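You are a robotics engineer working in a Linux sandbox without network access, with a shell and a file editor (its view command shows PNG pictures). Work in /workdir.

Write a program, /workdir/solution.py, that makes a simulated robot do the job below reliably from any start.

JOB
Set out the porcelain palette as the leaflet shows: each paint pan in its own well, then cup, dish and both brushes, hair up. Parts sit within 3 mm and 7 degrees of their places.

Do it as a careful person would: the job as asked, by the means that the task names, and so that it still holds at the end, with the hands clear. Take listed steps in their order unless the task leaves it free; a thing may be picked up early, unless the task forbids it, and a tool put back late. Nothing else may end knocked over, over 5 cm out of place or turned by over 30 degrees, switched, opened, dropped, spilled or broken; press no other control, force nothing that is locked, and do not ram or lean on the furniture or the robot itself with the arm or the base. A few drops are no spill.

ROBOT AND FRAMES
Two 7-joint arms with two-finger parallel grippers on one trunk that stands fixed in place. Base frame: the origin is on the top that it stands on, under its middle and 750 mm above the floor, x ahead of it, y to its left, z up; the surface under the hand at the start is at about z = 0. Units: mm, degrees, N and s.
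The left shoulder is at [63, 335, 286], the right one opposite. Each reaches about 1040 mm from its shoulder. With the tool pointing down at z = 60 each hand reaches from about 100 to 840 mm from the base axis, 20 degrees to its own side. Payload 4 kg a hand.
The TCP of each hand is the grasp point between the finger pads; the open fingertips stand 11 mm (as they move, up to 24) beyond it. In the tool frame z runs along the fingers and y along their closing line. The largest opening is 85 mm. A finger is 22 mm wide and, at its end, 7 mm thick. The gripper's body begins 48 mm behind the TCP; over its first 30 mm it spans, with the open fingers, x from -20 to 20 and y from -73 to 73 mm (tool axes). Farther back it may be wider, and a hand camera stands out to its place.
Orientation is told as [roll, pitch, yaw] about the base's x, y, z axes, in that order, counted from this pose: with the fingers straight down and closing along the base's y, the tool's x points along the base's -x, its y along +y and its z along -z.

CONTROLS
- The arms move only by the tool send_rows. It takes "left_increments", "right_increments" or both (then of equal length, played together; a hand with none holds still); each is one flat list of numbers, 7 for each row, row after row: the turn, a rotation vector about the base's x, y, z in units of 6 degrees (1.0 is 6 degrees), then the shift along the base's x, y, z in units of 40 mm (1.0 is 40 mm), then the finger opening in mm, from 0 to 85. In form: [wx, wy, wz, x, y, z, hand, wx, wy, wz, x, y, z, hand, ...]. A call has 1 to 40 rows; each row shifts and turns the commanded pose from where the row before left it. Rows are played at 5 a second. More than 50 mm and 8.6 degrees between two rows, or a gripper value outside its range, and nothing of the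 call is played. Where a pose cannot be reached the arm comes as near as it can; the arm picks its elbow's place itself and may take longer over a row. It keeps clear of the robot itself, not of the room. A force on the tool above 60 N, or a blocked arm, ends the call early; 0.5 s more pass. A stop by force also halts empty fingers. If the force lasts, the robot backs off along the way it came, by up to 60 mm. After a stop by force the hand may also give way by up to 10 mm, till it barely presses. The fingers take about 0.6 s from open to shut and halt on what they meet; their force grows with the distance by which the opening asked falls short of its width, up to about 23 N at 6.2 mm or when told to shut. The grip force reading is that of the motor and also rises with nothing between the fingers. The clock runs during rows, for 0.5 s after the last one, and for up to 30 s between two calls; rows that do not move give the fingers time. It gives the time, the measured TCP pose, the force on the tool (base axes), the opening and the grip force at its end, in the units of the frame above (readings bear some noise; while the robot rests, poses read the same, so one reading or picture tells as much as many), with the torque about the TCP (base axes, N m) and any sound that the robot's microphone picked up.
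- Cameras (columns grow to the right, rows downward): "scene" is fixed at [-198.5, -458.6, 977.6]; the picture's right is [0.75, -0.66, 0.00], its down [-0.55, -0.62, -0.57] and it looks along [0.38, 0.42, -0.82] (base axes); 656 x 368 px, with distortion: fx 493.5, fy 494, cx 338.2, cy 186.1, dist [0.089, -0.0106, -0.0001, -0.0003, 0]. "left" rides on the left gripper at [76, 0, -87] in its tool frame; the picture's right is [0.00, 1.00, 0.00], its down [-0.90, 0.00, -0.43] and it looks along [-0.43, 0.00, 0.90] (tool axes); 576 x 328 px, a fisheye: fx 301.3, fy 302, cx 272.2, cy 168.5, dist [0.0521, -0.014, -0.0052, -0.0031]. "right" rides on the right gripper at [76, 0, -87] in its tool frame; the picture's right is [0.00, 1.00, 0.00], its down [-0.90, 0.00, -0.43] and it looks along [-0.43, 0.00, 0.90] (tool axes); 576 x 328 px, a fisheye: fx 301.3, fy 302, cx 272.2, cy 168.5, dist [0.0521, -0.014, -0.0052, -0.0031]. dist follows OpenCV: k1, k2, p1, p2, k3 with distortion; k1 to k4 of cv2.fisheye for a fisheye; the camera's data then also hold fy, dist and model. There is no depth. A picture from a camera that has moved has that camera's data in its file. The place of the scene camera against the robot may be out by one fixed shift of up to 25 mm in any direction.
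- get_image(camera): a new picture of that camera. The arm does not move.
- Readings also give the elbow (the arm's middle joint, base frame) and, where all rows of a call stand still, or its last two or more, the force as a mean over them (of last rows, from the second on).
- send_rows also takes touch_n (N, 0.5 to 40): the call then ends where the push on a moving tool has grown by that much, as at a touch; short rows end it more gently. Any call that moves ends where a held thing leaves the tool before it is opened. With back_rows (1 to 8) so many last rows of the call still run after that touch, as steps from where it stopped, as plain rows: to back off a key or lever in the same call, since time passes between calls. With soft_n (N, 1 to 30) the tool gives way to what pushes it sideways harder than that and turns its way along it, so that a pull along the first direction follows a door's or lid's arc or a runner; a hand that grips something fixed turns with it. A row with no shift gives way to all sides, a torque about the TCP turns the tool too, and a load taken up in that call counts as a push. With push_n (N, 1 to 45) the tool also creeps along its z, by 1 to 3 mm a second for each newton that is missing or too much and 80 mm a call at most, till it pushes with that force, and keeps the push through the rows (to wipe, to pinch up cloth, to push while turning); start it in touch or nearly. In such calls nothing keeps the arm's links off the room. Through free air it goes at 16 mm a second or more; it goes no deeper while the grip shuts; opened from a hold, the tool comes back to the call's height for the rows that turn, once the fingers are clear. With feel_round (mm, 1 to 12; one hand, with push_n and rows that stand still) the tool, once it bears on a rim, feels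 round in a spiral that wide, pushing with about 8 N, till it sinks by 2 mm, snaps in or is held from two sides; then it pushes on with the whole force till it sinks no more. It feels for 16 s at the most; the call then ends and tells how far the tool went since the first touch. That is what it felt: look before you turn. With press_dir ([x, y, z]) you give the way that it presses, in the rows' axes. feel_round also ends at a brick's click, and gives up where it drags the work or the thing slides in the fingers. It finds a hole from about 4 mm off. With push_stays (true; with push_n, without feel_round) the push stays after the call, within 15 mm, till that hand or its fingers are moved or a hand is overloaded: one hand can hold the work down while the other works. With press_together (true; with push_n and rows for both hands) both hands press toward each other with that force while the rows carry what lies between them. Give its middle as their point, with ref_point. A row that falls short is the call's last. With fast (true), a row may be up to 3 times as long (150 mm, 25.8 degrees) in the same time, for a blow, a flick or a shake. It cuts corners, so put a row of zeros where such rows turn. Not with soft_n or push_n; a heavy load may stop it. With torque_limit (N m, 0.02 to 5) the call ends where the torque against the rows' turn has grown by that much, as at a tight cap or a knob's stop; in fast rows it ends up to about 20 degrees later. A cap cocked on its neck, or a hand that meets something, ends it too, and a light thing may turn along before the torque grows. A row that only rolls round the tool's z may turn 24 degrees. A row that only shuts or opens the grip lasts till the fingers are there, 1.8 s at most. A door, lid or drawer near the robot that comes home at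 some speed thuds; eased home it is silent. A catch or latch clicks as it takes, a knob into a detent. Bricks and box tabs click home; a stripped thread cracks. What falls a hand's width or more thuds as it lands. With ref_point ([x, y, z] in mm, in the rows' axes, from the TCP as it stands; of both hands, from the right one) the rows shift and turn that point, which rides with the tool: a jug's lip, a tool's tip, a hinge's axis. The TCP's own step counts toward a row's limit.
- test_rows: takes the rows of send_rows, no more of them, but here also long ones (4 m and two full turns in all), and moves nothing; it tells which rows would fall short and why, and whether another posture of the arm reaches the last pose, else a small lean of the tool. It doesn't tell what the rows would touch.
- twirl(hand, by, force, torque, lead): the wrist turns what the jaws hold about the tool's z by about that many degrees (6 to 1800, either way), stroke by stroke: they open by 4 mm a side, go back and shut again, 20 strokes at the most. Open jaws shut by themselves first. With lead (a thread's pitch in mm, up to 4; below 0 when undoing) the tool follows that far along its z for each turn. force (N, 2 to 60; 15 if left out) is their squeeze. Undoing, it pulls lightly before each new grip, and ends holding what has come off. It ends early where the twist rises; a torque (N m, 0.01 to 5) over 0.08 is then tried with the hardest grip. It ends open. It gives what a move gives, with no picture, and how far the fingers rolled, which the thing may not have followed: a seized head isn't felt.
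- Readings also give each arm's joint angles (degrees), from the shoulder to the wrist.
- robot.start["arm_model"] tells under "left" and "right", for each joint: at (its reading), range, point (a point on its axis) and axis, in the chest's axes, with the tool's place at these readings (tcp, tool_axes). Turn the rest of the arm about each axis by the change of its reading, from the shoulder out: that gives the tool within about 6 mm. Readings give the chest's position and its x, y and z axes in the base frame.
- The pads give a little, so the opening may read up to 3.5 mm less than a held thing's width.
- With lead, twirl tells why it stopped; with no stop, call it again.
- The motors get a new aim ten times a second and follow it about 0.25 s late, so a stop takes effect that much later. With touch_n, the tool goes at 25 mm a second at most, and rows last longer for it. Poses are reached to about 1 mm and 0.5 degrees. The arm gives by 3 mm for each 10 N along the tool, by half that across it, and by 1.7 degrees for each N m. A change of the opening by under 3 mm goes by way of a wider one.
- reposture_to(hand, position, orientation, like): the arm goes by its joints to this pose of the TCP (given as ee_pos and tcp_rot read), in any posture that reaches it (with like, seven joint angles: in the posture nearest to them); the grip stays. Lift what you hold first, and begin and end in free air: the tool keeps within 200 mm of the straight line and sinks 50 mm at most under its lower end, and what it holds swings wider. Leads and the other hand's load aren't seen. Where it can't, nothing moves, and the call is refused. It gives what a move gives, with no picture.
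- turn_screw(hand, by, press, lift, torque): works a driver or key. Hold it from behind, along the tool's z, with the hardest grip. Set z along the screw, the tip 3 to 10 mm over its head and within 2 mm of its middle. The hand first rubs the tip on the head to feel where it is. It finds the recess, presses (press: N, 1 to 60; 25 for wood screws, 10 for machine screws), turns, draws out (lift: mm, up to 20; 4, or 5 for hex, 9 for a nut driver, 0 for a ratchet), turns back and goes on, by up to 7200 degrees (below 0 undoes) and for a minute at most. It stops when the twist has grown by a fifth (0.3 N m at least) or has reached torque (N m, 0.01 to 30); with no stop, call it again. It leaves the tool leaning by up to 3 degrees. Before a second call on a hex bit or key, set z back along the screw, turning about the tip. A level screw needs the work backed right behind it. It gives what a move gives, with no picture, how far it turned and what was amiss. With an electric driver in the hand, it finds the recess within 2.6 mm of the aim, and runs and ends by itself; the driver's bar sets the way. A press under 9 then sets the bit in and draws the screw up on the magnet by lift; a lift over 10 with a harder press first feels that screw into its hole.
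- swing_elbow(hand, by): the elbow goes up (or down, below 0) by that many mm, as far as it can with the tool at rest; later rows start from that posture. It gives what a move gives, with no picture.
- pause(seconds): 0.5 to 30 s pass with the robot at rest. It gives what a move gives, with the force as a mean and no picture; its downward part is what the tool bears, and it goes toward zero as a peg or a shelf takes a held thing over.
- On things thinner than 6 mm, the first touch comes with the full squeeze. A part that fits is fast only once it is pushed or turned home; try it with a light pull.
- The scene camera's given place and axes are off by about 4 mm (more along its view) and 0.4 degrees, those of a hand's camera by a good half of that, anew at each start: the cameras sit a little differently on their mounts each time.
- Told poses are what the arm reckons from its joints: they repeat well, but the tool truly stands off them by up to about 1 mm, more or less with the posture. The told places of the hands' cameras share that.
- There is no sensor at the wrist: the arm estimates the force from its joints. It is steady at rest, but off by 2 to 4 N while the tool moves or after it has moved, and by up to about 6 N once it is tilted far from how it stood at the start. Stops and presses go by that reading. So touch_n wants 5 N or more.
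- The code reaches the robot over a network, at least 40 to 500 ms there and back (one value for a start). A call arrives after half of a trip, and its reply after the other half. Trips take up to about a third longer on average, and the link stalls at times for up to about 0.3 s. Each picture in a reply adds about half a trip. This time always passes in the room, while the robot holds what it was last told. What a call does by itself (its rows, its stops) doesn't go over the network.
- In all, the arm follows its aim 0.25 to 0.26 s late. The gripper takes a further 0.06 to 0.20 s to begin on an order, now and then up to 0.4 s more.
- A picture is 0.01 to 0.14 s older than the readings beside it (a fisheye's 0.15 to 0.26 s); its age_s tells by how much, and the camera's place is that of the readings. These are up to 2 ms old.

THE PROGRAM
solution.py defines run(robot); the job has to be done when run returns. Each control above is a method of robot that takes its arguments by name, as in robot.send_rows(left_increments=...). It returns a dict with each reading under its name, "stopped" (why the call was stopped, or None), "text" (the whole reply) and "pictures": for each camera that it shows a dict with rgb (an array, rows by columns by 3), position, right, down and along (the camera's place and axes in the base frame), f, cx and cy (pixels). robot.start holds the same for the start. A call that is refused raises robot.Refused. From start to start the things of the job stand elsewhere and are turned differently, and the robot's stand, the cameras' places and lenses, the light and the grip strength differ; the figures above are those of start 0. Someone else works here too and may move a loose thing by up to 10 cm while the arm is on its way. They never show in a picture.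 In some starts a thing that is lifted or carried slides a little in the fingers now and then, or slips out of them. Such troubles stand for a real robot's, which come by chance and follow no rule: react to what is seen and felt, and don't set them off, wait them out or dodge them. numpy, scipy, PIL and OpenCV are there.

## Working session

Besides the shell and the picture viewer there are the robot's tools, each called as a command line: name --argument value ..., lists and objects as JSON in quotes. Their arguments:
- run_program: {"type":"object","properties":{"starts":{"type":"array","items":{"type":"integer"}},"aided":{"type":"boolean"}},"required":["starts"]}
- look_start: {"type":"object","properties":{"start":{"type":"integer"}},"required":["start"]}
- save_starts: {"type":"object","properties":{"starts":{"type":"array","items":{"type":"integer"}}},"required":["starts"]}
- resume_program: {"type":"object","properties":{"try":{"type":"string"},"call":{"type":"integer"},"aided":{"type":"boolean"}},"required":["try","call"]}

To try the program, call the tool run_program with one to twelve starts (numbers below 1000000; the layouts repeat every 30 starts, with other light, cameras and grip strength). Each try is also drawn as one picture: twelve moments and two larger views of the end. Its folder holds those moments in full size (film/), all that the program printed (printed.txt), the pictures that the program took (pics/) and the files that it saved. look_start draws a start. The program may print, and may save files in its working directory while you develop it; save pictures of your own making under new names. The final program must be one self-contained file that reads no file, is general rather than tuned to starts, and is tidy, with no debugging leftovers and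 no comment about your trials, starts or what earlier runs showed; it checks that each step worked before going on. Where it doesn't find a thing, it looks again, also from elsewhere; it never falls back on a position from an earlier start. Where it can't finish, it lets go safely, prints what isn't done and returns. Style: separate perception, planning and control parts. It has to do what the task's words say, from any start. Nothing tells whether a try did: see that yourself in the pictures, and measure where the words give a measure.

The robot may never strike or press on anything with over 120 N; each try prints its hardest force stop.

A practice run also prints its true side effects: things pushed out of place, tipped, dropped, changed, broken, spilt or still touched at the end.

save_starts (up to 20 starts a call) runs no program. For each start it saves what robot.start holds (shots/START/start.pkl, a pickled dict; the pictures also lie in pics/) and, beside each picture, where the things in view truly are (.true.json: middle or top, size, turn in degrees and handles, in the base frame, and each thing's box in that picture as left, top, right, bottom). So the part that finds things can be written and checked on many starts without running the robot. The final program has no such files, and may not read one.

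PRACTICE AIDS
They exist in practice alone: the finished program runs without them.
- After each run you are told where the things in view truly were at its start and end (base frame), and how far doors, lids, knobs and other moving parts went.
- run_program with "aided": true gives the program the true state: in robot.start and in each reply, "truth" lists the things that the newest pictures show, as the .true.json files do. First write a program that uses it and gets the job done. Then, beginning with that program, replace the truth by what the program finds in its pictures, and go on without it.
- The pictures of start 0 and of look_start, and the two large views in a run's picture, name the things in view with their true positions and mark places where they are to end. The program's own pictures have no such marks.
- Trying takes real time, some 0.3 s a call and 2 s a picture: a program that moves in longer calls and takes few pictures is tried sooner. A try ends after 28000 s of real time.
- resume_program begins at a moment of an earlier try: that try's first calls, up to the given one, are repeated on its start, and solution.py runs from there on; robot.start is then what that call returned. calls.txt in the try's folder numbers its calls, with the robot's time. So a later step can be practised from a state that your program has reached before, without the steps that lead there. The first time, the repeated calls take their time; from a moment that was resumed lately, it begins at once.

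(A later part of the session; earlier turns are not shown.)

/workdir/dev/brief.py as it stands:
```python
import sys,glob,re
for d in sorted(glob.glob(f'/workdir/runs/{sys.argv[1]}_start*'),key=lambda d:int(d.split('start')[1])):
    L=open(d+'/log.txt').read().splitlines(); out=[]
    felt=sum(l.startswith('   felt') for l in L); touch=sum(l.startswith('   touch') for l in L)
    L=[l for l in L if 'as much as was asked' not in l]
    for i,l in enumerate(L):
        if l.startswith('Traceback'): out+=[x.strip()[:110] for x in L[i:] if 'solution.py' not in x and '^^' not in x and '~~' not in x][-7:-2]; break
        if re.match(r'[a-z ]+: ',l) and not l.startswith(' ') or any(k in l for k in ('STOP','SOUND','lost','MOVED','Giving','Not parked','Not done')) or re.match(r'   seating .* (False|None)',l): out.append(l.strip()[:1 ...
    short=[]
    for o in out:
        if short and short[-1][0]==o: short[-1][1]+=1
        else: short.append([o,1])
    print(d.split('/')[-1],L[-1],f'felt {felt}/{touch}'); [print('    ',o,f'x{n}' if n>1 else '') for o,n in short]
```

run_program --starts '[0,2,5,6,8,11,12,13,15,18,23,28]' --aided true

```text
start 0: the program ran to its end; ended at 700 s after 389 calls; force stops 0; side effects: none; picture: runs/012_start0/film.png
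truly, at the start (base frame, mm): porcelain palette middle [374.0, -24.0, 23.0], turned 75.0 degrees; yellow paint pan middle [134.0, -196.0, 8.0], turned -58.0 degrees; orange paint pan middle [180.0, 78.0, 8.0], turned 158.0 degrees; red paint pan middle [224.0, -80.0, 8.0], turned 33.0 degrees; pink paint pan middle [434.0, 258.0, 8.0], turned 6.0 degrees; purple paint pan middle [272.0, 207.0, 8.0], turned -92.0 degrees; blue paint pan middle [357.0, -258.0, 8.0], turned -115.0 degrees; teal paint pan middle [396.0, 193.0, 8.0], turned 62.0 degrees; green paint pan middle [443.0, -467.0, 8.0], turned 114.0 degrees; ochre paint pan middle [224.0, -169.0, 8.0], turned 96.0 degrees; brown paint pan middle [439.0, -212.0, 8.0], turned 144.0 degrees; grey paint pan middle [449.0, 154.0, 8.0], turned 91.0 degrees; black paint pan middle [76.0, 241.0, 8.0], turned -14.0 degrees; water cup middle [431.0, 393.0, 25.0], turned 83.0 degrees; mixing dish middle [326.0, 269.0, 10.0], turned 39.0 degrees; red mop brush middle [360.0, -406.0, 20.0], turned -98.0 degrees
truly, at the end (base frame, mm): porcelain palette middle [374.0, -24.0, 23.0], turned 75.0 degrees; yellow paint pan middle [356.0, -126.0, 17.0], turned -105.0 degrees; orange paint pan middle [367.0, -86.0, 17.0], turned 76.0 degrees; red paint pan middle [376.0, -46.0, 17.0], turned 76.0 degrees; pink paint pan middle [387.0, -7.0, 17.0], turned 75.0 degrees; purple paint pan middle [398.0, 33.0, 17.0], turned -104.0 degrees; blue paint pan middle [407.0, 72.0, 17.0], turned -104.0 degrees; teal paint pan middle [405.0, -139.0, 17.0], turned 76.0 degrees; green paint pan middle [416.0, -99.0, 17.0], turned 75.0 degrees; ochre paint pan middle [426.0, -59.0, 17.0], turned 76.0 degrees; brown paint pan middle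 [437.0, -19.0, 17.0], turned 76.0 degrees; grey paint pan middle [447.0, 20.0, 17.0], turned 75.0 degrees; black paint pan middle [457.0, 60.0, 17.0], turned -104.0 degrees; water cup middle [301.0, -100.0, 35.0], turned 84.0 degrees; mixing dish middle [319.0, -29.0, 20.0], turned 75.0 degrees; red mop brush middle [338.0, 43.0, 105.0], turned -120.0 degrees

start 2: the program ran to its end; ended at 695 s after 384 calls; force stops 0; side effects: none; picture: runs/012_start2/film.png
truly, at the start (base frame, mm): porcelain palette middle [377.0, 69.0, 23.0], turned -89.0 degrees; yellow paint pan middle [329.0, -145.0, 8.0], turned 16.0 degrees; orange paint pan middle [437.0, 410.0, 8.0], turned 81.0 degrees; red paint pan middle [271.0, -122.0, 8.0], turned 19.0 degrees; pink paint pan middle [327.0, 264.0, 8.0], turned 25.0 degrees; purple paint pan middle [118.0, 191.0, 8.0], turned -104.0 degrees; blue paint pan middle [254.0, 107.0, 8.0], turned 4.0 degrees; teal paint pan middle [214.0, 184.0, 8.0], turned -34.0 degrees; green paint pan middle [126.0, -146.0, 8.0], turned 74.0 degrees; ochre paint pan middle [438.0, -169.0, 8.0], turned 20.0 degrees; brown paint pan middle [349.0, -447.0, 8.0], turned 74.0 degrees; grey paint pan middle [351.0, 416.0, 8.0], turned -33.0 degrees; black paint pan middle [193.0, 116.0, 8.0], turned -42.0 degrees; water cup middle [408.0, 250.0, 25.0], turned 112.0 degrees; mixing dish middle [426.0, 544.0, 10.0], turned 171.0 degrees; red mop brush middle [243.0, -321.0, 20.0], turned -80.0 degrees
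truly, at the end (base frame, mm): porcelain palette middle [376.0, 70.0, 23.0], turned -89.0 degrees; yellow paint pan middle [366.0, 171.0, 17.0], turned 91.0 degrees; orange paint pan middle [367.0, 131.0, 17.0], turned 90.0 degrees; red paint pan middle [367.0, 90.0, 17.0], turned 91.0 degrees; pink paint pan middle [368.0, 49.0, 17.0], turned 91.0 degrees; purple paint pan middle [369.0, 8.0, 17.0], turned -89.0 degrees; blue paint pan middle [369.0, -33.0, 17.0], turned -89.0 degrees; teal paint pan middle [316.0, 171.0, 17.0], turned -90.0 degrees; green paint pan middle [316.0, 130.0, 17.0], turned 91.0 degrees; ochre paint pan middle [317.0, 89.0, 17.0], turned 90.0 degrees; brown paint pan middle [317.0, 48.0, 17.0], turned 91.0 degrees; grey paint pan middle [317.0, 7.0, 17.0], turned -90.0 degrees; black paint pan middle [319.0, -34.0, 17.0], turned -89.0 degrees; water cup middle [426.0, 162.0, 35.0], turned 113.0 degrees; mixing dish middle [427.0, 88.0, 20.0], turned 91.0 degrees; red mop brush middle [429.0, 15.0, 105.0], turned -135.0 degrees

start 5: the program ran to its end; ended at 677 s after 408 calls; force stops 0; side effects: none; picture: runs/012_start5/film.png
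truly, at the start (base frame, mm): porcelain palette middle [370.0, -140.0, 23.0], turned -90.0 degrees; yellow paint pan middle [422.0, -337.0, 8.0], turned 107.0 degrees; orange paint pan middle [434.0, 206.0, 8.0], turned 144.0 degrees; red paint pan middle [541.0, -417.0, 8.0], turned -44.0 degrees; pink paint pan middle [146.0, -98.0, 8.0], turned -129.0 degrees; purple paint pan middle [493.0, 170.0, 8.0], turned -120.0 degrees; blue paint pan middle [490.0, -129.0, 8.0], turned -47.0 degrees; teal paint pan middle [370.0, 207.0, 8.0], turned 44.0 degrees; green paint pan middle [496.0, -247.0, 8.0], turned -172.0 degrees; ochre paint pan middle [172.0, -426.0, 8.0], turned 60.0 degrees; brown paint pan middle [219.0, -263.0, 8.0], turned -144.0 degrees; grey paint pan middle [447.0, 120.0, 8.0], turned 60.0 degrees; black paint pan middle [224.0, 281.0, 8.0], turned 55.0 degrees; water cup middle [136.0, 165.0, 25.0], turned 163.0 degrees; mixing dish middle [226.0, 40.0, 10.0], turned -45.0 degrees; red mop brush middle [331.0, -525.0, 20.0], turned -94.0 degrees
truly, at the end (base frame, mm): porcelain palette middle [369.0, -140.0, 23.0], turned -90.0 degrees; yellow paint pan middle [361.0, -37.0, 17.0], turned 90.0 degrees; orange paint pan middle [361.0, -78.0, 17.0], turned 90.0 degrees; red paint pan middle [360.0, -119.0, 17.0], turned -90.0 degrees; pink paint pan middle [360.0, -160.0, 17.0], turned -89.0 degrees; purple paint pan middle [361.0, -201.0, 17.0], turned -90.0 degrees; blue paint pan middle [361.0, -242.0, 17.0], turned -90.0 degrees; teal paint pan middle [309.0, -37.0, 17.0], turned 90.0 degrees; green paint pan middle [310.0, -79.0, 17.0], turned -90.0 degrees; ochre paint pan middle [309.0, -119.0, 17.0], turned 90.0 degrees; brown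 paint pan middle [310.0, -160.0, 17.0], turned -90.0 degrees; grey paint pan middle [310.0, -201.0, 17.0], turned 90.0 degrees; black paint pan middle [310.0, -242.0, 17.0], turned 89.0 degrees; water cup middle [421.0, -47.0, 35.0], turned 163.0 degrees; mixing dish middle [420.0, -122.0, 20.0], turned -90.0 degrees; red mop brush middle [420.0, -193.0, 105.0], turned -165.0 degrees

start 6: the program ran to its end; ended at 625 s after 377 calls; force stops 0; side effects: none; picture: runs/012_start6/film.png
truly, at the start (base frame, mm): porcelain palette middle [292.0, 150.0, 23.0], turned -79.0 degrees; yellow paint pan middle [119.0, 26.0, 8.0], turned 112.0 degrees; orange paint pan middle [441.0, 261.0, 8.0], turned 156.0 degrees; red paint pan middle [391.0, -118.0, 8.0], turned -60.0 degrees; pink paint pan middle [446.0, 109.0, 8.0], turned -39.0 degrees; purple paint pan middle [76.0, 418.0, 8.0], turned -13.0 degrees; blue paint pan middle [307.0, -352.0, 8.0], turned -81.0 degrees; teal paint pan middle [438.0, 511.0, 8.0], turned -37.0 degrees; green paint pan middle [432.0, -41.0, 8.0], turned 36.0 degrees; ochre paint pan middle [407.0, -202.0, 8.0], turned 154.0 degrees; brown paint pan middle [216.0, -98.0, 8.0], turned 48.0 degrees; grey paint pan middle [260.0, 386.0, 8.0], turned -78.0 degrees; black paint pan middle [265.0, 453.0, 8.0], turned -52.0 degrees; water cup middle [344.0, 380.0, 25.0], turned 33.0 degrees; mixing dish middle [317.0, 553.0, 10.0], turned 179.0 degrees; red mop brush middle [280.0, -221.0, 20.0], turned -63.0 degrees
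truly, at the end (base frame, mm): porcelain palette middle [292.0, 150.0, 23.0], turned -79.0 degrees; yellow paint pan middle [264.0, 249.0, 17.0], turned 101.0 degrees; orange paint pan middle [272.0, 209.0, 17.0], turned 101.0 degrees; red paint pan middle [279.0, 168.0, 17.0], turned -79.0 degrees; pink paint pan middle [287.0, 128.0, 17.0], turned -80.0 degrees; purple paint pan middle [171.0, 263.0, 16.0], turned -90.0 degrees; blue paint pan middle [303.0, 48.0, 17.0], turned -80.0 degrees; teal paint pan middle [214.0, 239.0, 17.0], turned -79.0 degrees; green paint pan middle [222.0, 199.0, 17.0], turned 101.0 degrees; ochre paint pan middle [230.0, 159.0, 17.0], turned 100.0 degrees; brown paint pan middle [237.0, 118.0, 17.0], turned 101.0 degrees; grey paint pan middle [245.0, 78.0, 17.0], turned -79.0 degrees; black paint pan middle [253.0, 38.0, 17.0], turned -79.0 degrees; water cup middle [325.0, 250.0, 35.0], turned 28.0 degrees; mixing dish middle [339.0, 177.0, 20.0], turned 101.0 degrees; red mop brush middle [353.0, 105.0, 105.0], turned -105.0 degrees

start 8: the program ran to its end; ended at 646 s after 385 calls; force stops 0; side effects: none; picture: runs/012_start8/film.png
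truly, at the start (base frame, mm): porcelain palette middle [350.0, 2.0, 23.0], turned -80.0 degrees; yellow paint pan middle [125.0, -47.0, 8.0], turned -175.0 degrees; orange paint pan middle [251.0, 249.0, 8.0], turned 55.0 degrees; red paint pan middle [266.0, -199.0, 8.0], turned 0.0 degrees; pink paint pan middle [446.0, 206.0, 8.0], turned -160.0 degrees; purple paint pan middle [262.0, 303.0, 8.0], turned 39.0 degrees; blue paint pan middle [182.0, -125.0, 8.0], turned 65.0 degrees; teal paint pan middle [202.0, 59.0, 8.0], turned -8.0 degrees; green paint pan middle [177.0, -47.0, 8.0], turned 55.0 degrees; ochre paint pan middle [104.0, 29.0, 8.0], turned -69.0 degrees; brown paint pan middle [315.0, -200.0, 8.0], turned -170.0 degrees; grey paint pan middle [166.0, 136.0, 8.0], turned 8.0 degrees; black paint pan middle [111.0, 239.0, 8.0], turned 158.0 degrees; water cup middle [511.0, 347.0, 25.0], turned 58.0 degrees; mixing dish middle [262.0, 422.0, 10.0], turned 109.0 degrees; red mop brush middle [277.0, -353.0, 20.0], turned -84.0 degrees
truly, at the end (base frame, mm): porcelain palette middle [350.0, 2.0, 23.0], turned -80.0 degrees; yellow paint pan middle [324.0, 101.0, 17.0], turned -80.0 degrees; orange paint pan middle [331.0, 61.0, 17.0], turned 100.0 degrees; red paint pan middle [338.0, 21.0, 17.0], turned 100.0 degrees; pink paint pan middle [345.0, -20.0, 17.0], turned -80.0 degrees; purple paint pan middle [352.0, -60.0, 17.0], turned -80.0 degrees; blue paint pan middle [359.0, -101.0, 17.0], turned 100.0 degrees; teal paint pan middle [274.0, 92.0, 17.0], turned -80.0 degrees; green paint pan middle [281.0, 52.0, 17.0], turned 100.0 degrees; ochre paint pan middle [287.0, 12.0, 17.0], turned -80.0 degrees; brown paint pan middle [295.0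, -29.0, 17.0], turned -80.0 degrees; grey paint pan middle [302.0, -69.0, 17.0], turned -80.0 degrees; black paint pan middle [309.0, -110.0, 17.0], turned 100.0 degrees; water cup middle [385.0, 101.0, 35.0], turned 54.0 degrees; mixing dish middle [397.0, 29.0, 20.0], turned 10.0 degrees; red mop brush middle [410.0, -44.0, 105.0], turned -150.0 degrees

start 11: the program ran to its end; ended at 571 s after 350 calls; force stops 0; side effects: none; picture: runs/012_start11/film.png
truly, at the start (base frame, mm): porcelain palette middle [319.0, 38.0, 23.0], turned 174.0 degrees; yellow paint pan middle [327.0, -195.0, 8.0], turned 96.0 degrees; orange paint pan middle [375.0, 213.0, 8.0], turned -92.0 degrees; red paint pan middle [117.0, -137.0, 8.0], turned 126.0 degrees; pink paint pan middle [216.0, 308.0, 8.0], turned -88.0 degrees; purple paint pan middle [572.0, 349.0, 8.0], turned 144.0 degrees; blue paint pan middle [275.0, -150.0, 8.0], turned 24.0 degrees; teal paint pan middle [393.0, 286.0, 8.0], turned 77.0 degrees; green paint pan middle [203.0, -110.0, 8.0], turned -63.0 degrees; ochre paint pan middle [532.0, -170.0, 8.0], turned 7.0 degrees; brown paint pan middle [458.0, -194.0, 8.0], turned 158.0 degrees; grey paint pan middle [301.0, 359.0, 8.0], turned 6.0 degrees; black paint pan middle [480.0, 292.0, 8.0], turned -150.0 degrees; water cup middle [407.0, 498.0, 25.0], turned 82.0 degrees; mixing dish middle [157.0, 206.0, 10.0], turned 124.0 degrees; red mop brush middle [419.0, -334.0, 20.0], turned -99.0 degrees
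truly, at the end (base frame, mm): porcelain palette middle [319.0, 38.0, 23.0], turned 174.0 degrees; yellow paint pan middle [421.0, 36.0, 17.0], turned -5.0 degrees; orange paint pan middle [381.0, 41.0, 17.0], turned -6.0 degrees; red paint pan middle [340.0, 44.0, 17.0], turned 174.0 degrees; pink paint pan middle [299.0, 48.0, 17.0], turned -5.0 degrees; purple paint pan middle [258.0, 52.0, 17.0], turned -6.0 degrees; teal paint pan middle [426.0, 87.0, 17.0], turned -6.0 degrees; green paint pan middle [386.0, 91.0, 17.0], turned -5.0 degrees; ochre paint pan middle [345.0, 95.0, 17.0], turned -6.0 degrees; brown paint pan middle [304.0, 99.0, 17.0], turned 174.0 degrees; grey paint pan middle [263.0, 104.0, 17.0], turned -5.0 degrees; black paint pan middle [222.0, 108.0, 17.0], turned 175.0 degrees; water cup middle [405.0, -22.0, 35.0], turned 76.0 degrees; mixing dish middle [331.0, -14.0, 20.0], turned 84.0 degrees; red mop brush middle [258.0, -8.0, 105.0], turned -121.0 degrees; black quill brush middle [427.0, -287.0, 20.0], turned -101.0 degrees
CRASH

start 12: the program ran to its end; ended at 755 s after 404 calls; force stops 0; side effects: none; picture: runs/012_start12/film.png
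truly, at the start (base frame, mm): porcelain palette middle [215.0, 34.0, 23.0], turned -178.0 degrees; yellow paint pan middle [447.0, 103.0, 8.0], turned 25.0 degrees; orange paint pan middle [180.0, 227.0, 8.0], turned -165.0 degrees; red paint pan middle [260.0, -127.0, 8.0], turned -49.0 degrees; pink paint pan middle [463.0, 515.0, 8.0], turned 76.0 degrees; purple paint pan middle [469.0, 230.0, 8.0], turned 173.0 degrees; blue paint pan middle [394.0, 199.0, 8.0], turned 36.0 degrees; teal paint pan middle [296.0, 393.0, 8.0], turned -18.0 degrees; green paint pan middle [316.0, -338.0, 8.0], turned -126.0 degrees; ochre paint pan middle [169.0, -117.0, 8.0], turned 148.0 degrees; brown paint pan middle [418.0, -111.0, 8.0], turned -142.0 degrees; grey paint pan middle [395.0, 140.0, 8.0], turned 17.0 degrees; black paint pan middle [390.0, 436.0, 8.0], turned 74.0 degrees; water cup middle [577.0, 328.0, 25.0], turned 129.0 degrees; mixing dish middle [389.0, 290.0, 10.0], turned 113.0 degrees; red mop brush middle [370.0, -246.0, 20.0], turned -109.0 degrees
truly, at the end (base frame, mm): porcelain palette middle [215.0, 34.0, 23.0], turned -178.0 degrees; yellow paint pan middle [318.0, 46.0, 17.0], turned 2.0 degrees; orange paint pan middle [277.0, 45.0, 17.0], turned -178.0 degrees; red paint pan middle [236.0, 43.0, 17.0], turned 2.0 degrees; pink paint pan middle [194.0, 42.0, 17.0], turned 2.0 degrees; purple paint pan middle [153.0, 39.0, 17.0], turned -178.0 degrees; blue paint pan middle [113.0, 38.0, 17.0], turned 2.0 degrees; teal paint pan middle [316.0, 97.0, 17.0], turned 2.0 degrees; green paint pan middle [274.0, 95.0, 17.0], turned 3.0 degrees; ochre paint pan middle [234.0, 94.0, 17.0], turned -178.0 degrees; brown paint pan middle [192.0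, 93.0, 17.0], turned -178.0 degrees; grey paint pan middle [151.0, 91.0, 17.0], turned 3.0 degrees; black paint pan middle [110.0, 89.0, 17.0], turned 2.0 degrees; water cup middle [310.0, -14.0, 35.0], turned 132.0 degrees; mixing dish middle [235.0, -18.0, 20.0], turned 93.0 degrees; red mop brush middle [161.0, -20.0, 105.0], turned -135.0 degrees

start 13: the program ran to its end; ended at 605 s after 370 calls; force stops 0; side effects: none; picture: runs/012_start13/film.png
truly, at the start (base frame, mm): porcelain palette middle [189.0, -160.0, 23.0], turned 177.0 degrees; yellow paint pan middle [390.0, -356.0, 8.0], turned -54.0 degrees; orange paint pan middle [330.0, -20.0, 8.0], turned -67.0 degrees; red paint pan middle [232.0, -492.0, 8.0], turned -121.0 degrees; pink paint pan middle [463.0, -138.0, 8.0], turned -3.0 degrees; purple paint pan middle [116.0, 40.0, 8.0], turned 69.0 degrees; blue paint pan middle [478.0, -206.0, 8.0], turned 108.0 degrees; teal paint pan middle [421.0, 108.0, 8.0], turned 130.0 degrees; green paint pan middle [198.0, -394.0, 8.0], turned 81.0 degrees; ochre paint pan middle [297.0, -399.0, 8.0], turned -101.0 degrees; brown paint pan middle [373.0, -272.0, 8.0], turned -82.0 degrees; grey paint pan middle [471.0, -61.0, 8.0], turned -95.0 degrees; black paint pan middle [371.0, 223.0, 8.0], turned -7.0 degrees; water cup middle [344.0, 70.0, 25.0], turned 159.0 degrees; mixing dish middle [164.0, 173.0, 10.0], turned 79.0 degrees; red mop brush middle [445.0, -497.0, 20.0], turned -80.0 degrees
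truly, at the end (base frame, mm): porcelain palette middle [189.0, -160.0, 23.0], turned 177.0 degrees; yellow paint pan middle [292.0, -157.0, 17.0], turned -3.0 degrees; orange paint pan middle [251.0, -155.0, 17.0], turned -3.0 degrees; red paint pan middle [210.0, -153.0, 17.0], turned -3.0 degrees; pink paint pan middle [169.0, -151.0, 17.0], turned -3.0 degrees; purple paint pan middle [128.0, -149.0, 17.0], turned -3.0 degrees; blue paint pan middle [87.0, -147.0, 17.0], turned 177.0 degrees; teal paint pan middle [294.0, -106.0, 17.0], turned 177.0 degrees; green paint pan middle [254.0, -104.0, 17.0], turned 177.0 degrees; ochre paint pan middle [213.0, -102.0, 17.0], turned -3.0 degrees; brown paint pan middle [171.0, -100.0, 17.0], turned -3.0 degrees; grey paint pan middle [131.0, -98.0, 17.0], turned 178.0 degrees; black paint pan middle [90.0, -96.0, 17.0], turned -3.0 degrees; water cup middle [278.0, -217.0, 35.0], turned 157.0 degrees; mixing dish middle [205.0, -213.0, 20.0], turned 87.0 degrees; red mop brush middle [263.0, -356.0, 5.0], turned -59.0 degrees
CRASH

start 15: the program ran to its end; ended at 645 s after 393 calls; force stops 0; side effects: none; picture: runs/012_start15/film.png
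truly, at the start (base frame, mm): porcelain palette middle [320.0, 110.0, 23.0], turned -90.0 degrees; yellow paint pan middle [314.0, -66.0, 8.0], turned 152.0 degrees; orange paint pan middle [137.0, 431.0, 8.0], turned -17.0 degrees; red paint pan middle [173.0, -20.0, 8.0], turned -35.0 degrees; pink paint pan middle [399.0, 282.0, 8.0], turned -172.0 degrees; purple paint pan middle [140.0, 521.0, 8.0], turned 151.0 degrees; blue paint pan middle [390.0, -55.0, 8.0], turned -171.0 degrees; teal paint pan middle [179.0, 261.0, 8.0], turned 56.0 degrees; green paint pan middle [196.0, -195.0, 8.0], turned 174.0 degrees; ochre paint pan middle [122.0, 21.0, 8.0], turned 152.0 degrees; brown paint pan middle [187.0, 160.0, 8.0], turned -169.0 degrees; grey paint pan middle [284.0, 468.0, 8.0], turned -142.0 degrees; black paint pan middle [450.0, 219.0, 8.0], turned -105.0 degrees; water cup middle [229.0, 368.0, 25.0], turned -74.0 degrees; mixing dish middle [361.0, 360.0, 10.0], turned -115.0 degrees; red mop brush middle [369.0, -307.0, 20.0], turned -101.0 degrees
truly, at the end (base frame, mm): porcelain palette middle [319.0, 107.0, 23.0], turned -90.0 degrees; yellow paint pan middle [311.0, 210.0, 17.0], turned 90.0 degrees; orange paint pan middle [311.0, 169.0, 17.0], turned 91.0 degrees; red paint pan middle [311.0, 127.0, 20.0], turned -90.0 degrees; pink paint pan middle [311.0, 87.0, 17.0], turned -90.0 degrees; purple paint pan middle [310.0, 46.0, 17.0], turned 90.0 degrees; blue paint pan middle [311.0, 5.0, 17.0], turned -90.0 degrees; teal paint pan middle [259.0, 210.0, 17.0], turned 90.0 degrees; green paint pan middle [259.0, 169.0, 17.0], turned -89.0 degrees; ochre paint pan middle [260.0, 128.0, 17.0], turned 90.0 degrees; brown paint pan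 middle [260.0, 87.0, 17.0], turned 90.0 degrees; grey paint pan middle [260.0, 46.0, 17.0], turned -90.0 degrees; black paint pan middle [260.0, 5.0, 17.0], turned -90.0 degrees; water cup middle [371.0, 199.0, 35.0], turned -74.0 degrees; mixing dish middle [371.0, 125.0, 20.0], turned 180.0 degrees; red mop brush middle [370.0, 51.0, 105.0], turned -120.0 degrees

start 18: the program ran to its end; ended at 771 s after 390 calls; force stops 0; side effects: none; picture: runs/012_start18/film.png
truly, at the start (base frame, mm): porcelain palette middle [383.0, 131.0, 23.0], turned -92.0 degrees; yellow paint pan middle [414.0, -127.0, 8.0], turned 142.0 degrees; orange paint pan middle [107.0, 260.0, 8.0], turned -21.0 degrees; red paint pan middle [169.0, -123.0, 8.0], turned 31.0 degrees; pink paint pan middle [403.0, 349.0, 8.0], turned -124.0 degrees; purple paint pan middle [495.0, 420.0, 8.0], turned 168.0 degrees; blue paint pan middle [242.0, 169.0, 8.0], turned 17.0 degrees; teal paint pan middle [473.0, 322.0, 8.0], turned -51.0 degrees; green paint pan middle [199.0, -189.0, 8.0], turned -116.0 degrees; ochre paint pan middle [345.0, -78.0, 8.0], turned 162.0 degrees; brown paint pan middle [245.0, -5.0, 8.0], turned -70.0 degrees; grey paint pan middle [163.0, 44.0, 8.0], turned 4.0 degrees; black paint pan middle [215.0, 244.0, 8.0], turned 137.0 degrees; water cup middle [222.0, 430.0, 25.0], turned -11.0 degrees; mixing dish middle [313.0, 410.0, 10.0], turned -31.0 degrees; red mop brush middle [370.0, -288.0, 20.0], turned -69.0 degrees
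truly, at the end (base frame, mm): porcelain palette middle [383.0, 131.0, 23.0], turned -92.0 degrees; yellow paint pan middle [379.0, 233.0, 17.0], turned 88.0 degrees; orange paint pan middle [377.0, 193.0, 17.0], turned -92.0 degrees; red paint pan middle [375.0, 151.0, 17.0], turned 88.0 degrees; pink paint pan middle [373.0, 111.0, 17.0], turned -92.0 degrees; purple paint pan middle [372.0, 70.0, 17.0], turned 88.0 degrees; blue paint pan middle [370.0, 28.0, 17.0], turned 88.0 degrees; teal paint pan middle [328.0, 235.0, 17.0], turned -92.0 degrees; green paint pan middle [326.0, 195.0, 17.0], turned -92.0 degrees; ochre paint pan middle [324.0, 154.0, 17.0], turned 88.0 degrees; brown paint pan middle [323.0, 112.0, 17.0], turned -92.0 degrees; grey paint pan middle [321.0, 72.0, 17.0], turned -92.0 degrees; black paint pan middle [319.0, 30.0, 17.0], turned 88.0 degrees; water cup middle [438.0, 220.0, 35.0], turned -14.0 degrees; mixing dish middle [435.0, 147.0, 20.0], turned -2.0 degrees; red mop brush middle [434.0, 70.0, 105.0], turned -135.0 degrees

start 23: the program ran to its end; ended at 641 s after 405 calls; force stops 0; side effects: none; picture: runs/012_start23/film.png
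truly, at the start (base frame, mm): porcelain palette middle [412.0, 79.0, 23.0], turned -93.0 degrees; yellow paint pan middle [284.0, -104.0, 8.0], turned 95.0 degrees; orange paint pan middle [384.0, 263.0, 8.0], turned -84.0 degrees; red paint pan middle [278.0, -13.0, 8.0], turned -131.0 degrees; pink paint pan middle [209.0, 244.0, 8.0], turned 51.0 degrees; purple paint pan middle [523.0, 318.0, 8.0], turned 57.0 degrees; blue paint pan middle [232.0, 145.0, 8.0], turned -21.0 degrees; teal paint pan middle [444.0, 317.0, 8.0], turned 62.0 degrees; green paint pan middle [294.0, -404.0, 8.0], turned -156.0 degrees; ochre paint pan middle [381.0, -158.0, 8.0], turned -172.0 degrees; brown paint pan middle [176.0, -54.0, 8.0], turned 90.0 degrees; grey paint pan middle [110.0, 399.0, 8.0], turned -33.0 degrees; black paint pan middle [318.0, 415.0, 8.0], turned -3.0 degrees; water cup middle [457.0, 437.0, 25.0], turned -36.0 degrees; mixing dish middle [300.0, 329.0, 10.0], turned -4.0 degrees; red mop brush middle [370.0, -284.0, 20.0], turned -58.0 degrees
truly, at the end (base frame, mm): porcelain palette middle [412.0, 79.0, 23.0], turned -93.0 degrees; yellow paint pan middle [409.0, 181.0, 17.0], turned 87.0 degrees; orange paint pan middle [407.0, 141.0, 17.0], turned -93.0 degrees; red paint pan middle [405.0, 100.0, 17.0], turned -93.0 degrees; pink paint pan middle [403.0, 59.0, 17.0], turned 88.0 degrees; purple paint pan middle [401.0, 18.0, 17.0], turned 87.0 degrees; blue paint pan middle [399.0, -23.0, 17.0], turned -92.0 degrees; teal paint pan middle [358.0, 184.0, 17.0], turned 87.0 degrees; green paint pan middle [356.0, 143.0, 17.0], turned -92.0 degrees; ochre paint pan middle [354.0, 102.0, 17.0], turned -93.0 degrees; brown paint pan middle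 [352.0, 61.0, 17.0], turned 87.0 degrees; grey paint pan middle [350.0, 20.0, 17.0], turned 87.0 degrees; black paint pan middle [348.0, -21.0, 17.0], turned -93.0 degrees; water cup middle [468.0, 168.0, 35.0], turned -38.0 degrees; mixing dish middle [465.0, 95.0, 20.0], turned -2.0 degrees; red mop brush middle [463.0, 19.0, 105.0], turned -135.0 degrees

start 28: the program ran to its end; ended at 726 s after 390 calls; force stops 0; side effects: none; picture: runs/012_start28/film.png
truly, at the start (base frame, mm): porcelain palette middle [321.0, 170.0, 23.0], turned -87.0 degrees; yellow paint pan middle [372.0, -5.0, 8.0], turned 27.0 degrees; orange paint pan middle [180.0, 230.0, 8.0], turned 141.0 degrees; red paint pan middle [351.0, -112.0, 8.0], turned -61.0 degrees; pink paint pan middle [217.0, 417.0, 8.0], turned -161.0 degrees; purple paint pan middle [450.0, 235.0, 8.0], turned 159.0 degrees; blue paint pan middle [178.0, 158.0, 8.0], turned -175.0 degrees; teal paint pan middle [361.0, 365.0, 8.0], turned 151.0 degrees; green paint pan middle [98.0, 68.0, 8.0], turned -21.0 degrees; ochre paint pan middle [170.0, -177.0, 8.0], turned -81.0 degrees; brown paint pan middle [278.0, -45.0, 8.0], turned 27.0 degrees; grey paint pan middle [292.0, 456.0, 8.0], turned 74.0 degrees; black paint pan middle [163.0, 381.0, 8.0], turned 101.0 degrees; water cup middle [480.0, 544.0, 25.0], turned -157.0 degrees; mixing dish middle [389.0, 470.0, 10.0], turned -52.0 degrees; red mop brush middle [303.0, -221.0, 20.0], turned -92.0 degrees
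truly, at the end (base frame, mm): porcelain palette middle [321.0, 170.0, 23.0], turned -87.0 degrees; yellow paint pan middle [308.0, 272.0, 17.0], turned 93.0 degrees; orange paint pan middle [310.0, 231.0, 17.0], turned 93.0 degrees; red paint pan middle [312.0, 190.0, 17.0], turned -87.0 degrees; pink paint pan middle [314.0, 149.0, 17.0], turned 93.0 degrees; purple paint pan middle [316.0, 108.0, 17.0], turned 93.0 degrees; blue paint pan middle [318.0, 67.0, 17.0], turned 93.0 degrees; teal paint pan middle [257.0, 270.0, 17.0], turned 93.0 degrees; green paint pan middle [259.0, 229.0, 17.0], turned -87.0 degrees; ochre paint pan middle [261.0, 188.0, 17.0], turned -87.0 degrees; brown paint pan middle [263.0, 147.0, 17.0], turned -87.0 degrees; grey paint pan middle [265.0, 106.0, 17.0], turned 93.0 degrees; black paint pan middle [267.0, 65.0, 17.0], turned 93.0 degrees; water cup middle [369.0, 265.0, 35.0], turned -155.0 degrees; mixing dish middle [372.0, 190.0, 20.0], turned -87.0 degrees; red mop brush middle [374.0, 118.0, 105.0], turned -104.0 degrees
```

```bash
cd /workdir; python3 dev/brief.py 012
```

```text
012_start0 END 694.3 16 cpu 47 felt 1/16
012_start2 END 689.5 16 cpu 48 felt 2/16
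012_start5 END 670.7 16 cpu 52 felt 4/16
     black brush: it isn't where it was seen x3
012_start6 END 624.7 15 cpu 63 felt 2/15
     purple pan: no hand can take it to its place x11
     Not done: purple pan 
012_start8 END 636.6 16 cpu 45 felt 1/16
012_start11 END 570.0 15 cpu 43 felt 3/15
     if hand.can_follow([*path, *then]): 
     try: return _cf(self,path) 
     return "every row is in reach" in self.robot.test_rows(**self.increments(self.rows(poses, 50))) 
     if 'every row is in reach' not in t: print('   cannot follow',self.side,self.stance.round(),'to',np.round(path 
     KeyError: slice(None, 260, None) 
012_start12 END 751.2 16 cpu 49 felt 2/16
012_start13 END 604.4 14 cpu 49 felt 3/14
     red brush: it isn't where it was seen x2
     if hand.can_follow([*path, *then]): 
     try: return _cf(self,path) 
     return "every row is in reach" in self.robot.test_rows(**self.increments(self.rows(poses, 50))) 
     if 'every row is in reach' not in t: print('   cannot follow',self.side,self.stance.round(),'to',np.round(path 
     KeyError: slice(None, 260, None) 
012_start15 END 645.4 15 cpu 52 felt 3/15
     seating red pan False 30 40 [ 2.66 -0.77 -0.19 -0.03  0.02  0.24] 
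     red brush: it isn't where it was seen x2
     black brush: it isn't where it was seen 
     black brush: no hand can take it to its place x11
     Not done: black brush 
012_start18 END 764.9 16 cpu 49 felt 0/16
012_start23 END 636.2 16 cpu 48 felt 0/16
     ochre pan: the fingers closed to 0.0 mm 
     MOVED pic 52 ochre paint pan [381.0, -158.0, 8.0] -172.0 -> [447.0, -144.0, 8.0] -167.0 0 
     ochre pan: it isn't where it was seen 
012_start28 END 726.1 16 cpu 49 felt 1/16
```

```bash
cd /workdir && sed -i "s/t\[:260\]/str(t.get('text',t))[:260]/" dev/hooks.py; awk '/^purple pan [0-9]/{p=1} /^blue pan/{if(p)exit} p' runs/012_start6/log.txt | uniq | cut -c1-200; awk '/^red pan [0-9]/{p=1} /^pink pan/{if(p)exit} p' runs/012_start15/log.txt | cut -c1-200;  awk '/^red brush [0-9]/{p=1} p' runs/012_start15/log.txt | uniq| cut -c1-200; grep -h -B3 "   felt" runs/012_start*/log.txt | grep -v "^--" | cut -c1-150 | grep -v "   pal"
```

```text
purple pan 247.2
   pick left [ 77.46 426.09  28.47  79.03 -35.  ] 43.0 pic 35 j3 38.3
   gripped pic 36 w 21.3 d [ 0.34  0.   -0.08] [-0.   -0.02  0.  ] 23 24 true-est [-0.72  0.16  0.34] tilt 0
purple pan: no hand can take it to its place
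red pan 217.7
   pick right [172.97 -19.44  31.5   54.15   0.  ] 43.0 pic 29 j3 -23.3
   gripped pic 30 w 21.2 d [ 0.08 -0.   -0.01] [ 0.  0. -0.] 15 24 true-est [-0.51  0.98  0.01] tilt 0
   over seat pic 31 w 21.2 d [-0.02 -0.   -0.  ] [ 0.   -0.16 -0.  ] 20 24 true-est [0.41 0.34 0.21] tilt 0
   pal 337 359 337 359 [ 0.03 -0.15  0.29 -0.    0.06  0.01]
   touch [ 0.14  0.34  4.8   0.24 -0.06]
   felt [ 0.24 -3.36 -0.3  -0.25  0.24] None
   pal 329 353 329 353 [ 2.38 -0.19 -0.18 -0.02  0.02  0.09]
   seating red pan False 30 40 [ 2.66 -0.77 -0.19 -0.03  0.02  0.24]
   placed pic 32 False (array([ 0.68,  0.68, 10.5 ]), 21)
red brush 584.9
red brush: it isn't where it was seen
   pick right [ 355.09 -303.61   36.18  -11.55  -38.  ] 30.0 pic 81 j3 -0.5
   gripped pic 82 w 8.1 d [-0.37 -0.    0.04] [ 0.    0.01 -0.  ] 9 10 true-est [-0.35  0.02  0.53] tilt 90
   over seat pic 83 w 8.1 d [-0.23  0.    0.07] [ 0.    0.09 -0.  ] 4 10 true-est [-0.32  0.5   1.97] tilt 0
   pal 77 86 77 86 [ 0.75 -0.1   0.05 -0.01 -0.01  0.25]
   touch [-0.25  0.05  0.98  0.    0.1 ]
   pal 95 120 96 120 [-0.32  0.29  0.01  0.   -0.01 -0.02]
   seating red brush True 30 54 [ 1.35  0.67 -0.24 -0.1  -0.74 -0.  ]
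   placed pic 84 True (array([ 1.07, -0.63, 89.3 ]), 0)
black brush 632.7
black brush: it isn't where it was seen
black brush: no hand can take it to its place
black brush 640.3
black brush: no hand can take it to its place
Not done: black brush
END 645.4 15 cpu 52
   over seat pic 37 w 21.2 d [-0.43 -0.03  0.67] [-0.  -0.1  0. ] 24 26 true-est [ 1.03  0.38 -0.4 ] tilt 0
   touch [ 0.1   0.48  4.85 -0.1  -0.17]
   felt [ 0.3   0.38 -0.75  0.1  -0.27] stopped in row 2 (right hand): it sank and bears again, or is held fro
   over seat pic 21 w 21.1 d [ 0.29  0.01 -0.09] [-0.    0.25 -0.  ] 20 26 true-est [ 0.22 -0.4  -0.4 ] tilt 1
   touch [ 0.07 -0.56  5.64  0.3  -0.1 ]
   felt [-0.13 -0.06  0.14  0.2  -0.  ] stopped in row 2 (left hand): it sank and bears again, or is held from
   over seat pic 29 w 20.9 d [0.09 0.6  3.12] [ 0.02 -0.07 -0.01] 24 26 true-est [ 0.77 -0.23 -0.34] tilt 1
   touch [-0.06 -0.51  5.88 -0.09  0.11]
   felt [ 0.24  0.19  0.08 -0.39  0.61] stopped in row 2 (left hand): it sank and bears again, or is held from
   over seat pic 69 w 50.0 d [-0.39 -0.22  0.79] [0.02 0.16 0.  ] 60 80 true-est [ 0.66 -1.07 -1.97] tilt 0
   touch [ 0.46  0.21  5.07 -0.   -0.12]
   felt [-0.74 -0.99 -1.13  0.1   0.28] stopped in row 2 (left hand): it sank and bears again, or is held from
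   over seat pic 33 w 20.8 d [0.02 0.07 0.32] [0.   0.36 0.  ] 25 26 true-est [-0.2  -0.39 -0.52] tilt 0
   touch [ 0.18 -0.31  5.09  0.16  0.04]
   felt [-0.12  1.09 -0.21 -0.34  1.24] stopped in row 2 (left hand): it sank and bears again, or is held from
   over seat pic 53 w 20.8 d [-0.14  0.12  0.34] [-0.   -0.07  0.01] 25 26 true-est [ 0.28 -0.68  0.04] tilt 1
   touch [-0.37 -0.33  5.   -0.12 -0.28]
   felt [ 0.23  1.27 -0.3  -0.22  1.02] stopped in row 2 (left hand): it sank and bears again, or is held from
   over seat pic 33 w 21.2 d [ 0.22 -0.07 -0.29] [ 0.    0.14 -0.  ] 22 26 true-est [-0.55 -0.54  0.18] tilt 0
   touch [ 0.32 -0.69  5.47  0.19  0.11]
   felt [ 0.32 -0.39  0.17 -0.21  0.01] stopped in row 2 (left hand): it sank and bears again, or is held from
   over seat pic 49 w 32.0 d [-0.69  0.    0.92] [-0.01  0.19  0.01] 36 37 true-est [ 1.55 -0.62 -0.55] tilt 0
   touch [-0.35 -0.86  4.8   0.06  0.1 ]
   felt [-0.15  0.04 -0.9   0.14  0.1 ] stopped in row 2 (left hand): it sank and bears again, or is held from
   over seat pic 57 w 21.2 d [ 0.04  0.03 -0.09] [-0.01  0.31  0.01] 24 26 true-est [-0.62 -0.22  0.19] tilt 0
   touch [-0.65 -0.35  5.38  0.04 -0.07]
   felt [-0.55  0.05  0.08  0.03 -0.17] stopped in row 2 (left hand): it sank and bears again, or is held from
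   over seat pic 31 w 21.2 d [-0.02 -0.   -0.  ] [ 0.   -0.16 -0.  ] 20 24 true-est [0.41 0.34 0.21] tilt 0
   touch [ 0.14  0.34  4.8   0.24 -0.06]
   felt [ 0.24 -3.36 -0.3  -0.25  0.24] None
   over seat pic 39 w 20.9 d [ 1.06 -0.16  0.99] [ 0.   -0.97 -0.01] 26 28 true-est [-0.93  1.67  0.88] tilt 2
   touch [ 0.35 -0.43  6.22  0.29 -0.02]
   felt [0.35 0.97 0.92 0.01 0.38] stopped in row 2 (left hand): it sank and bears again, or is held from
   over seat pic 43 w 21.2 d [ 0.01 -0.06 -0.36] [-0.  -0.6  0. ] 25 26 true-est [0.42 0.37 0.87] tilt 0
   touch [-0.07 -0.59  6.34 -0.16  0.13]
   felt [ 0.43 -0.29  0.74  0.04 -0.57] stopped in row 2 (left hand): it sank and bears again, or is held from
   over seat pic 21 w 21.3 d [ 0.15 -0.21 -1.  ] [-0.    0.41 -0.  ] 25 26 true-est [ 0.19 -0.15  1.31] tilt 0
   touch [-0.98 -0.6   6.64  0.27  0.13]
   felt [-0.58 -0.4   0.74  0.27 -0.07] stopped in row 2 (left hand): it sank and bears again, or is held from
   over seat pic 25 w 21.3 d [-1.67 -0.58  1.74] [-0.   -3.31 -0.01] 22 26 true-est [ 1.68  0.87 -1.35] tilt 0
   touch [-0.33 -0.05  4.3   0.04  0.07]
   felt [-0.33  0.95 -2.1  -0.56 -1.83] None
   over seat pic 37 w 21.3 d [-0.33  0.    0.6 ] [-0.    0.15  0.  ] 23 24 true-est [-0.49 -1.2  -0.64] tilt 0
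   touch [ 0.1  -0.38  4.63  0.04  0.16]
   felt [ 0.   -0.38 -0.77  0.04 -0.34] stopped in row 2 (left hand): it sank and bears again, or is held from
   over seat pic 25 w 20.7 d [-0.53 -0.05  0.53] [-0.  -0.7  0. ] 25 26 true-est [ 0.66  0.77 -0.17] tilt 0
   touch [-0.44 -0.19  4.34  0.28  0.08]
   felt [-1.94  0.21 -0.26  0.27  1.08] stopped in row 2 (left hand): it sank and bears again, or is held from
   over seat pic 33 w 21.3 d [-0.49 -0.01  0.42] [-0.    0.18  0.01] 23 26 true-est [ 1.03  0.66 -0.32] tilt 0
   touch [-0.57 -0.26  4.37  0.24  0.16]
   felt [-1.57  0.44 -0.83  0.53  1.06] stopped in row 2 (left hand): it sank and bears again, or is held from
   over seat pic 37 w 20.7 d [-0.05 -0.16  0.19] [-0.   -0.63  0.  ] 25 26 true-est [ 0.56  0.98 -0.03] tilt 1
   touch [ 0.55  0.04  5.18 -0.13 -0.13]
   felt [ 0.25  0.04 -0.12 -0.03 -0.53] stopped in row 2 (left hand): it sank and bears again, or is held from
   over seat pic 53 w 31.9 d [ 0.07 -0.   -0.08] [ 0.02 -0.22 -0.02] 24 24 true-est [ 0.98 -0.35  0.98] tilt 0
   touch [ 0.06 -0.48  5.77  0.04 -0.15]
   felt [-1.44  0.82  0.77 -0.29  1.05] stopped in row 2 (left hand): it sank and bears again, or is held from
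   over seat pic 43 w 21.3 d [-0.06 -0.02 -0.43] [-0.   -1.41  0.  ] 26 26 true-est [-0.69  0.57  1.22] tilt 0
   touch [ 0.18 -0.48  6.84  0.03  0.22]
   felt [ 0.88  0.52  1.04  0.   -0.28] stopped in row 2 (left hand): it sank and bears again, or is held from
   over seat pic 55 w 21.3 d [ 0.25 -0.63 -0.34] [-0.01  0.31  0.  ] 22 26 true-est [-0.9   0.29  0.59] tilt 0
   touch [ 0.01 -0.41  6.72  0.16 -0.34]
   felt [0.01 0.69 0.32 0.12 0.06] stopped in row 2 (left hand): it sank and bears again, or is held from
   over seat pic 61 w 20.9 d [-0.35 -0.    0.35] [ 0.01 -0.39 -0.01] 24 24 true-est [1.29 0.18 0.03] tilt 1
   touch [ 0.16  0.13  4.75 -0.09  0.06]
   felt [-1.04 -0.27 -0.25 -0.18  0.66] stopped in row 2 (right hand): it sank and bears again, or is held fro
```

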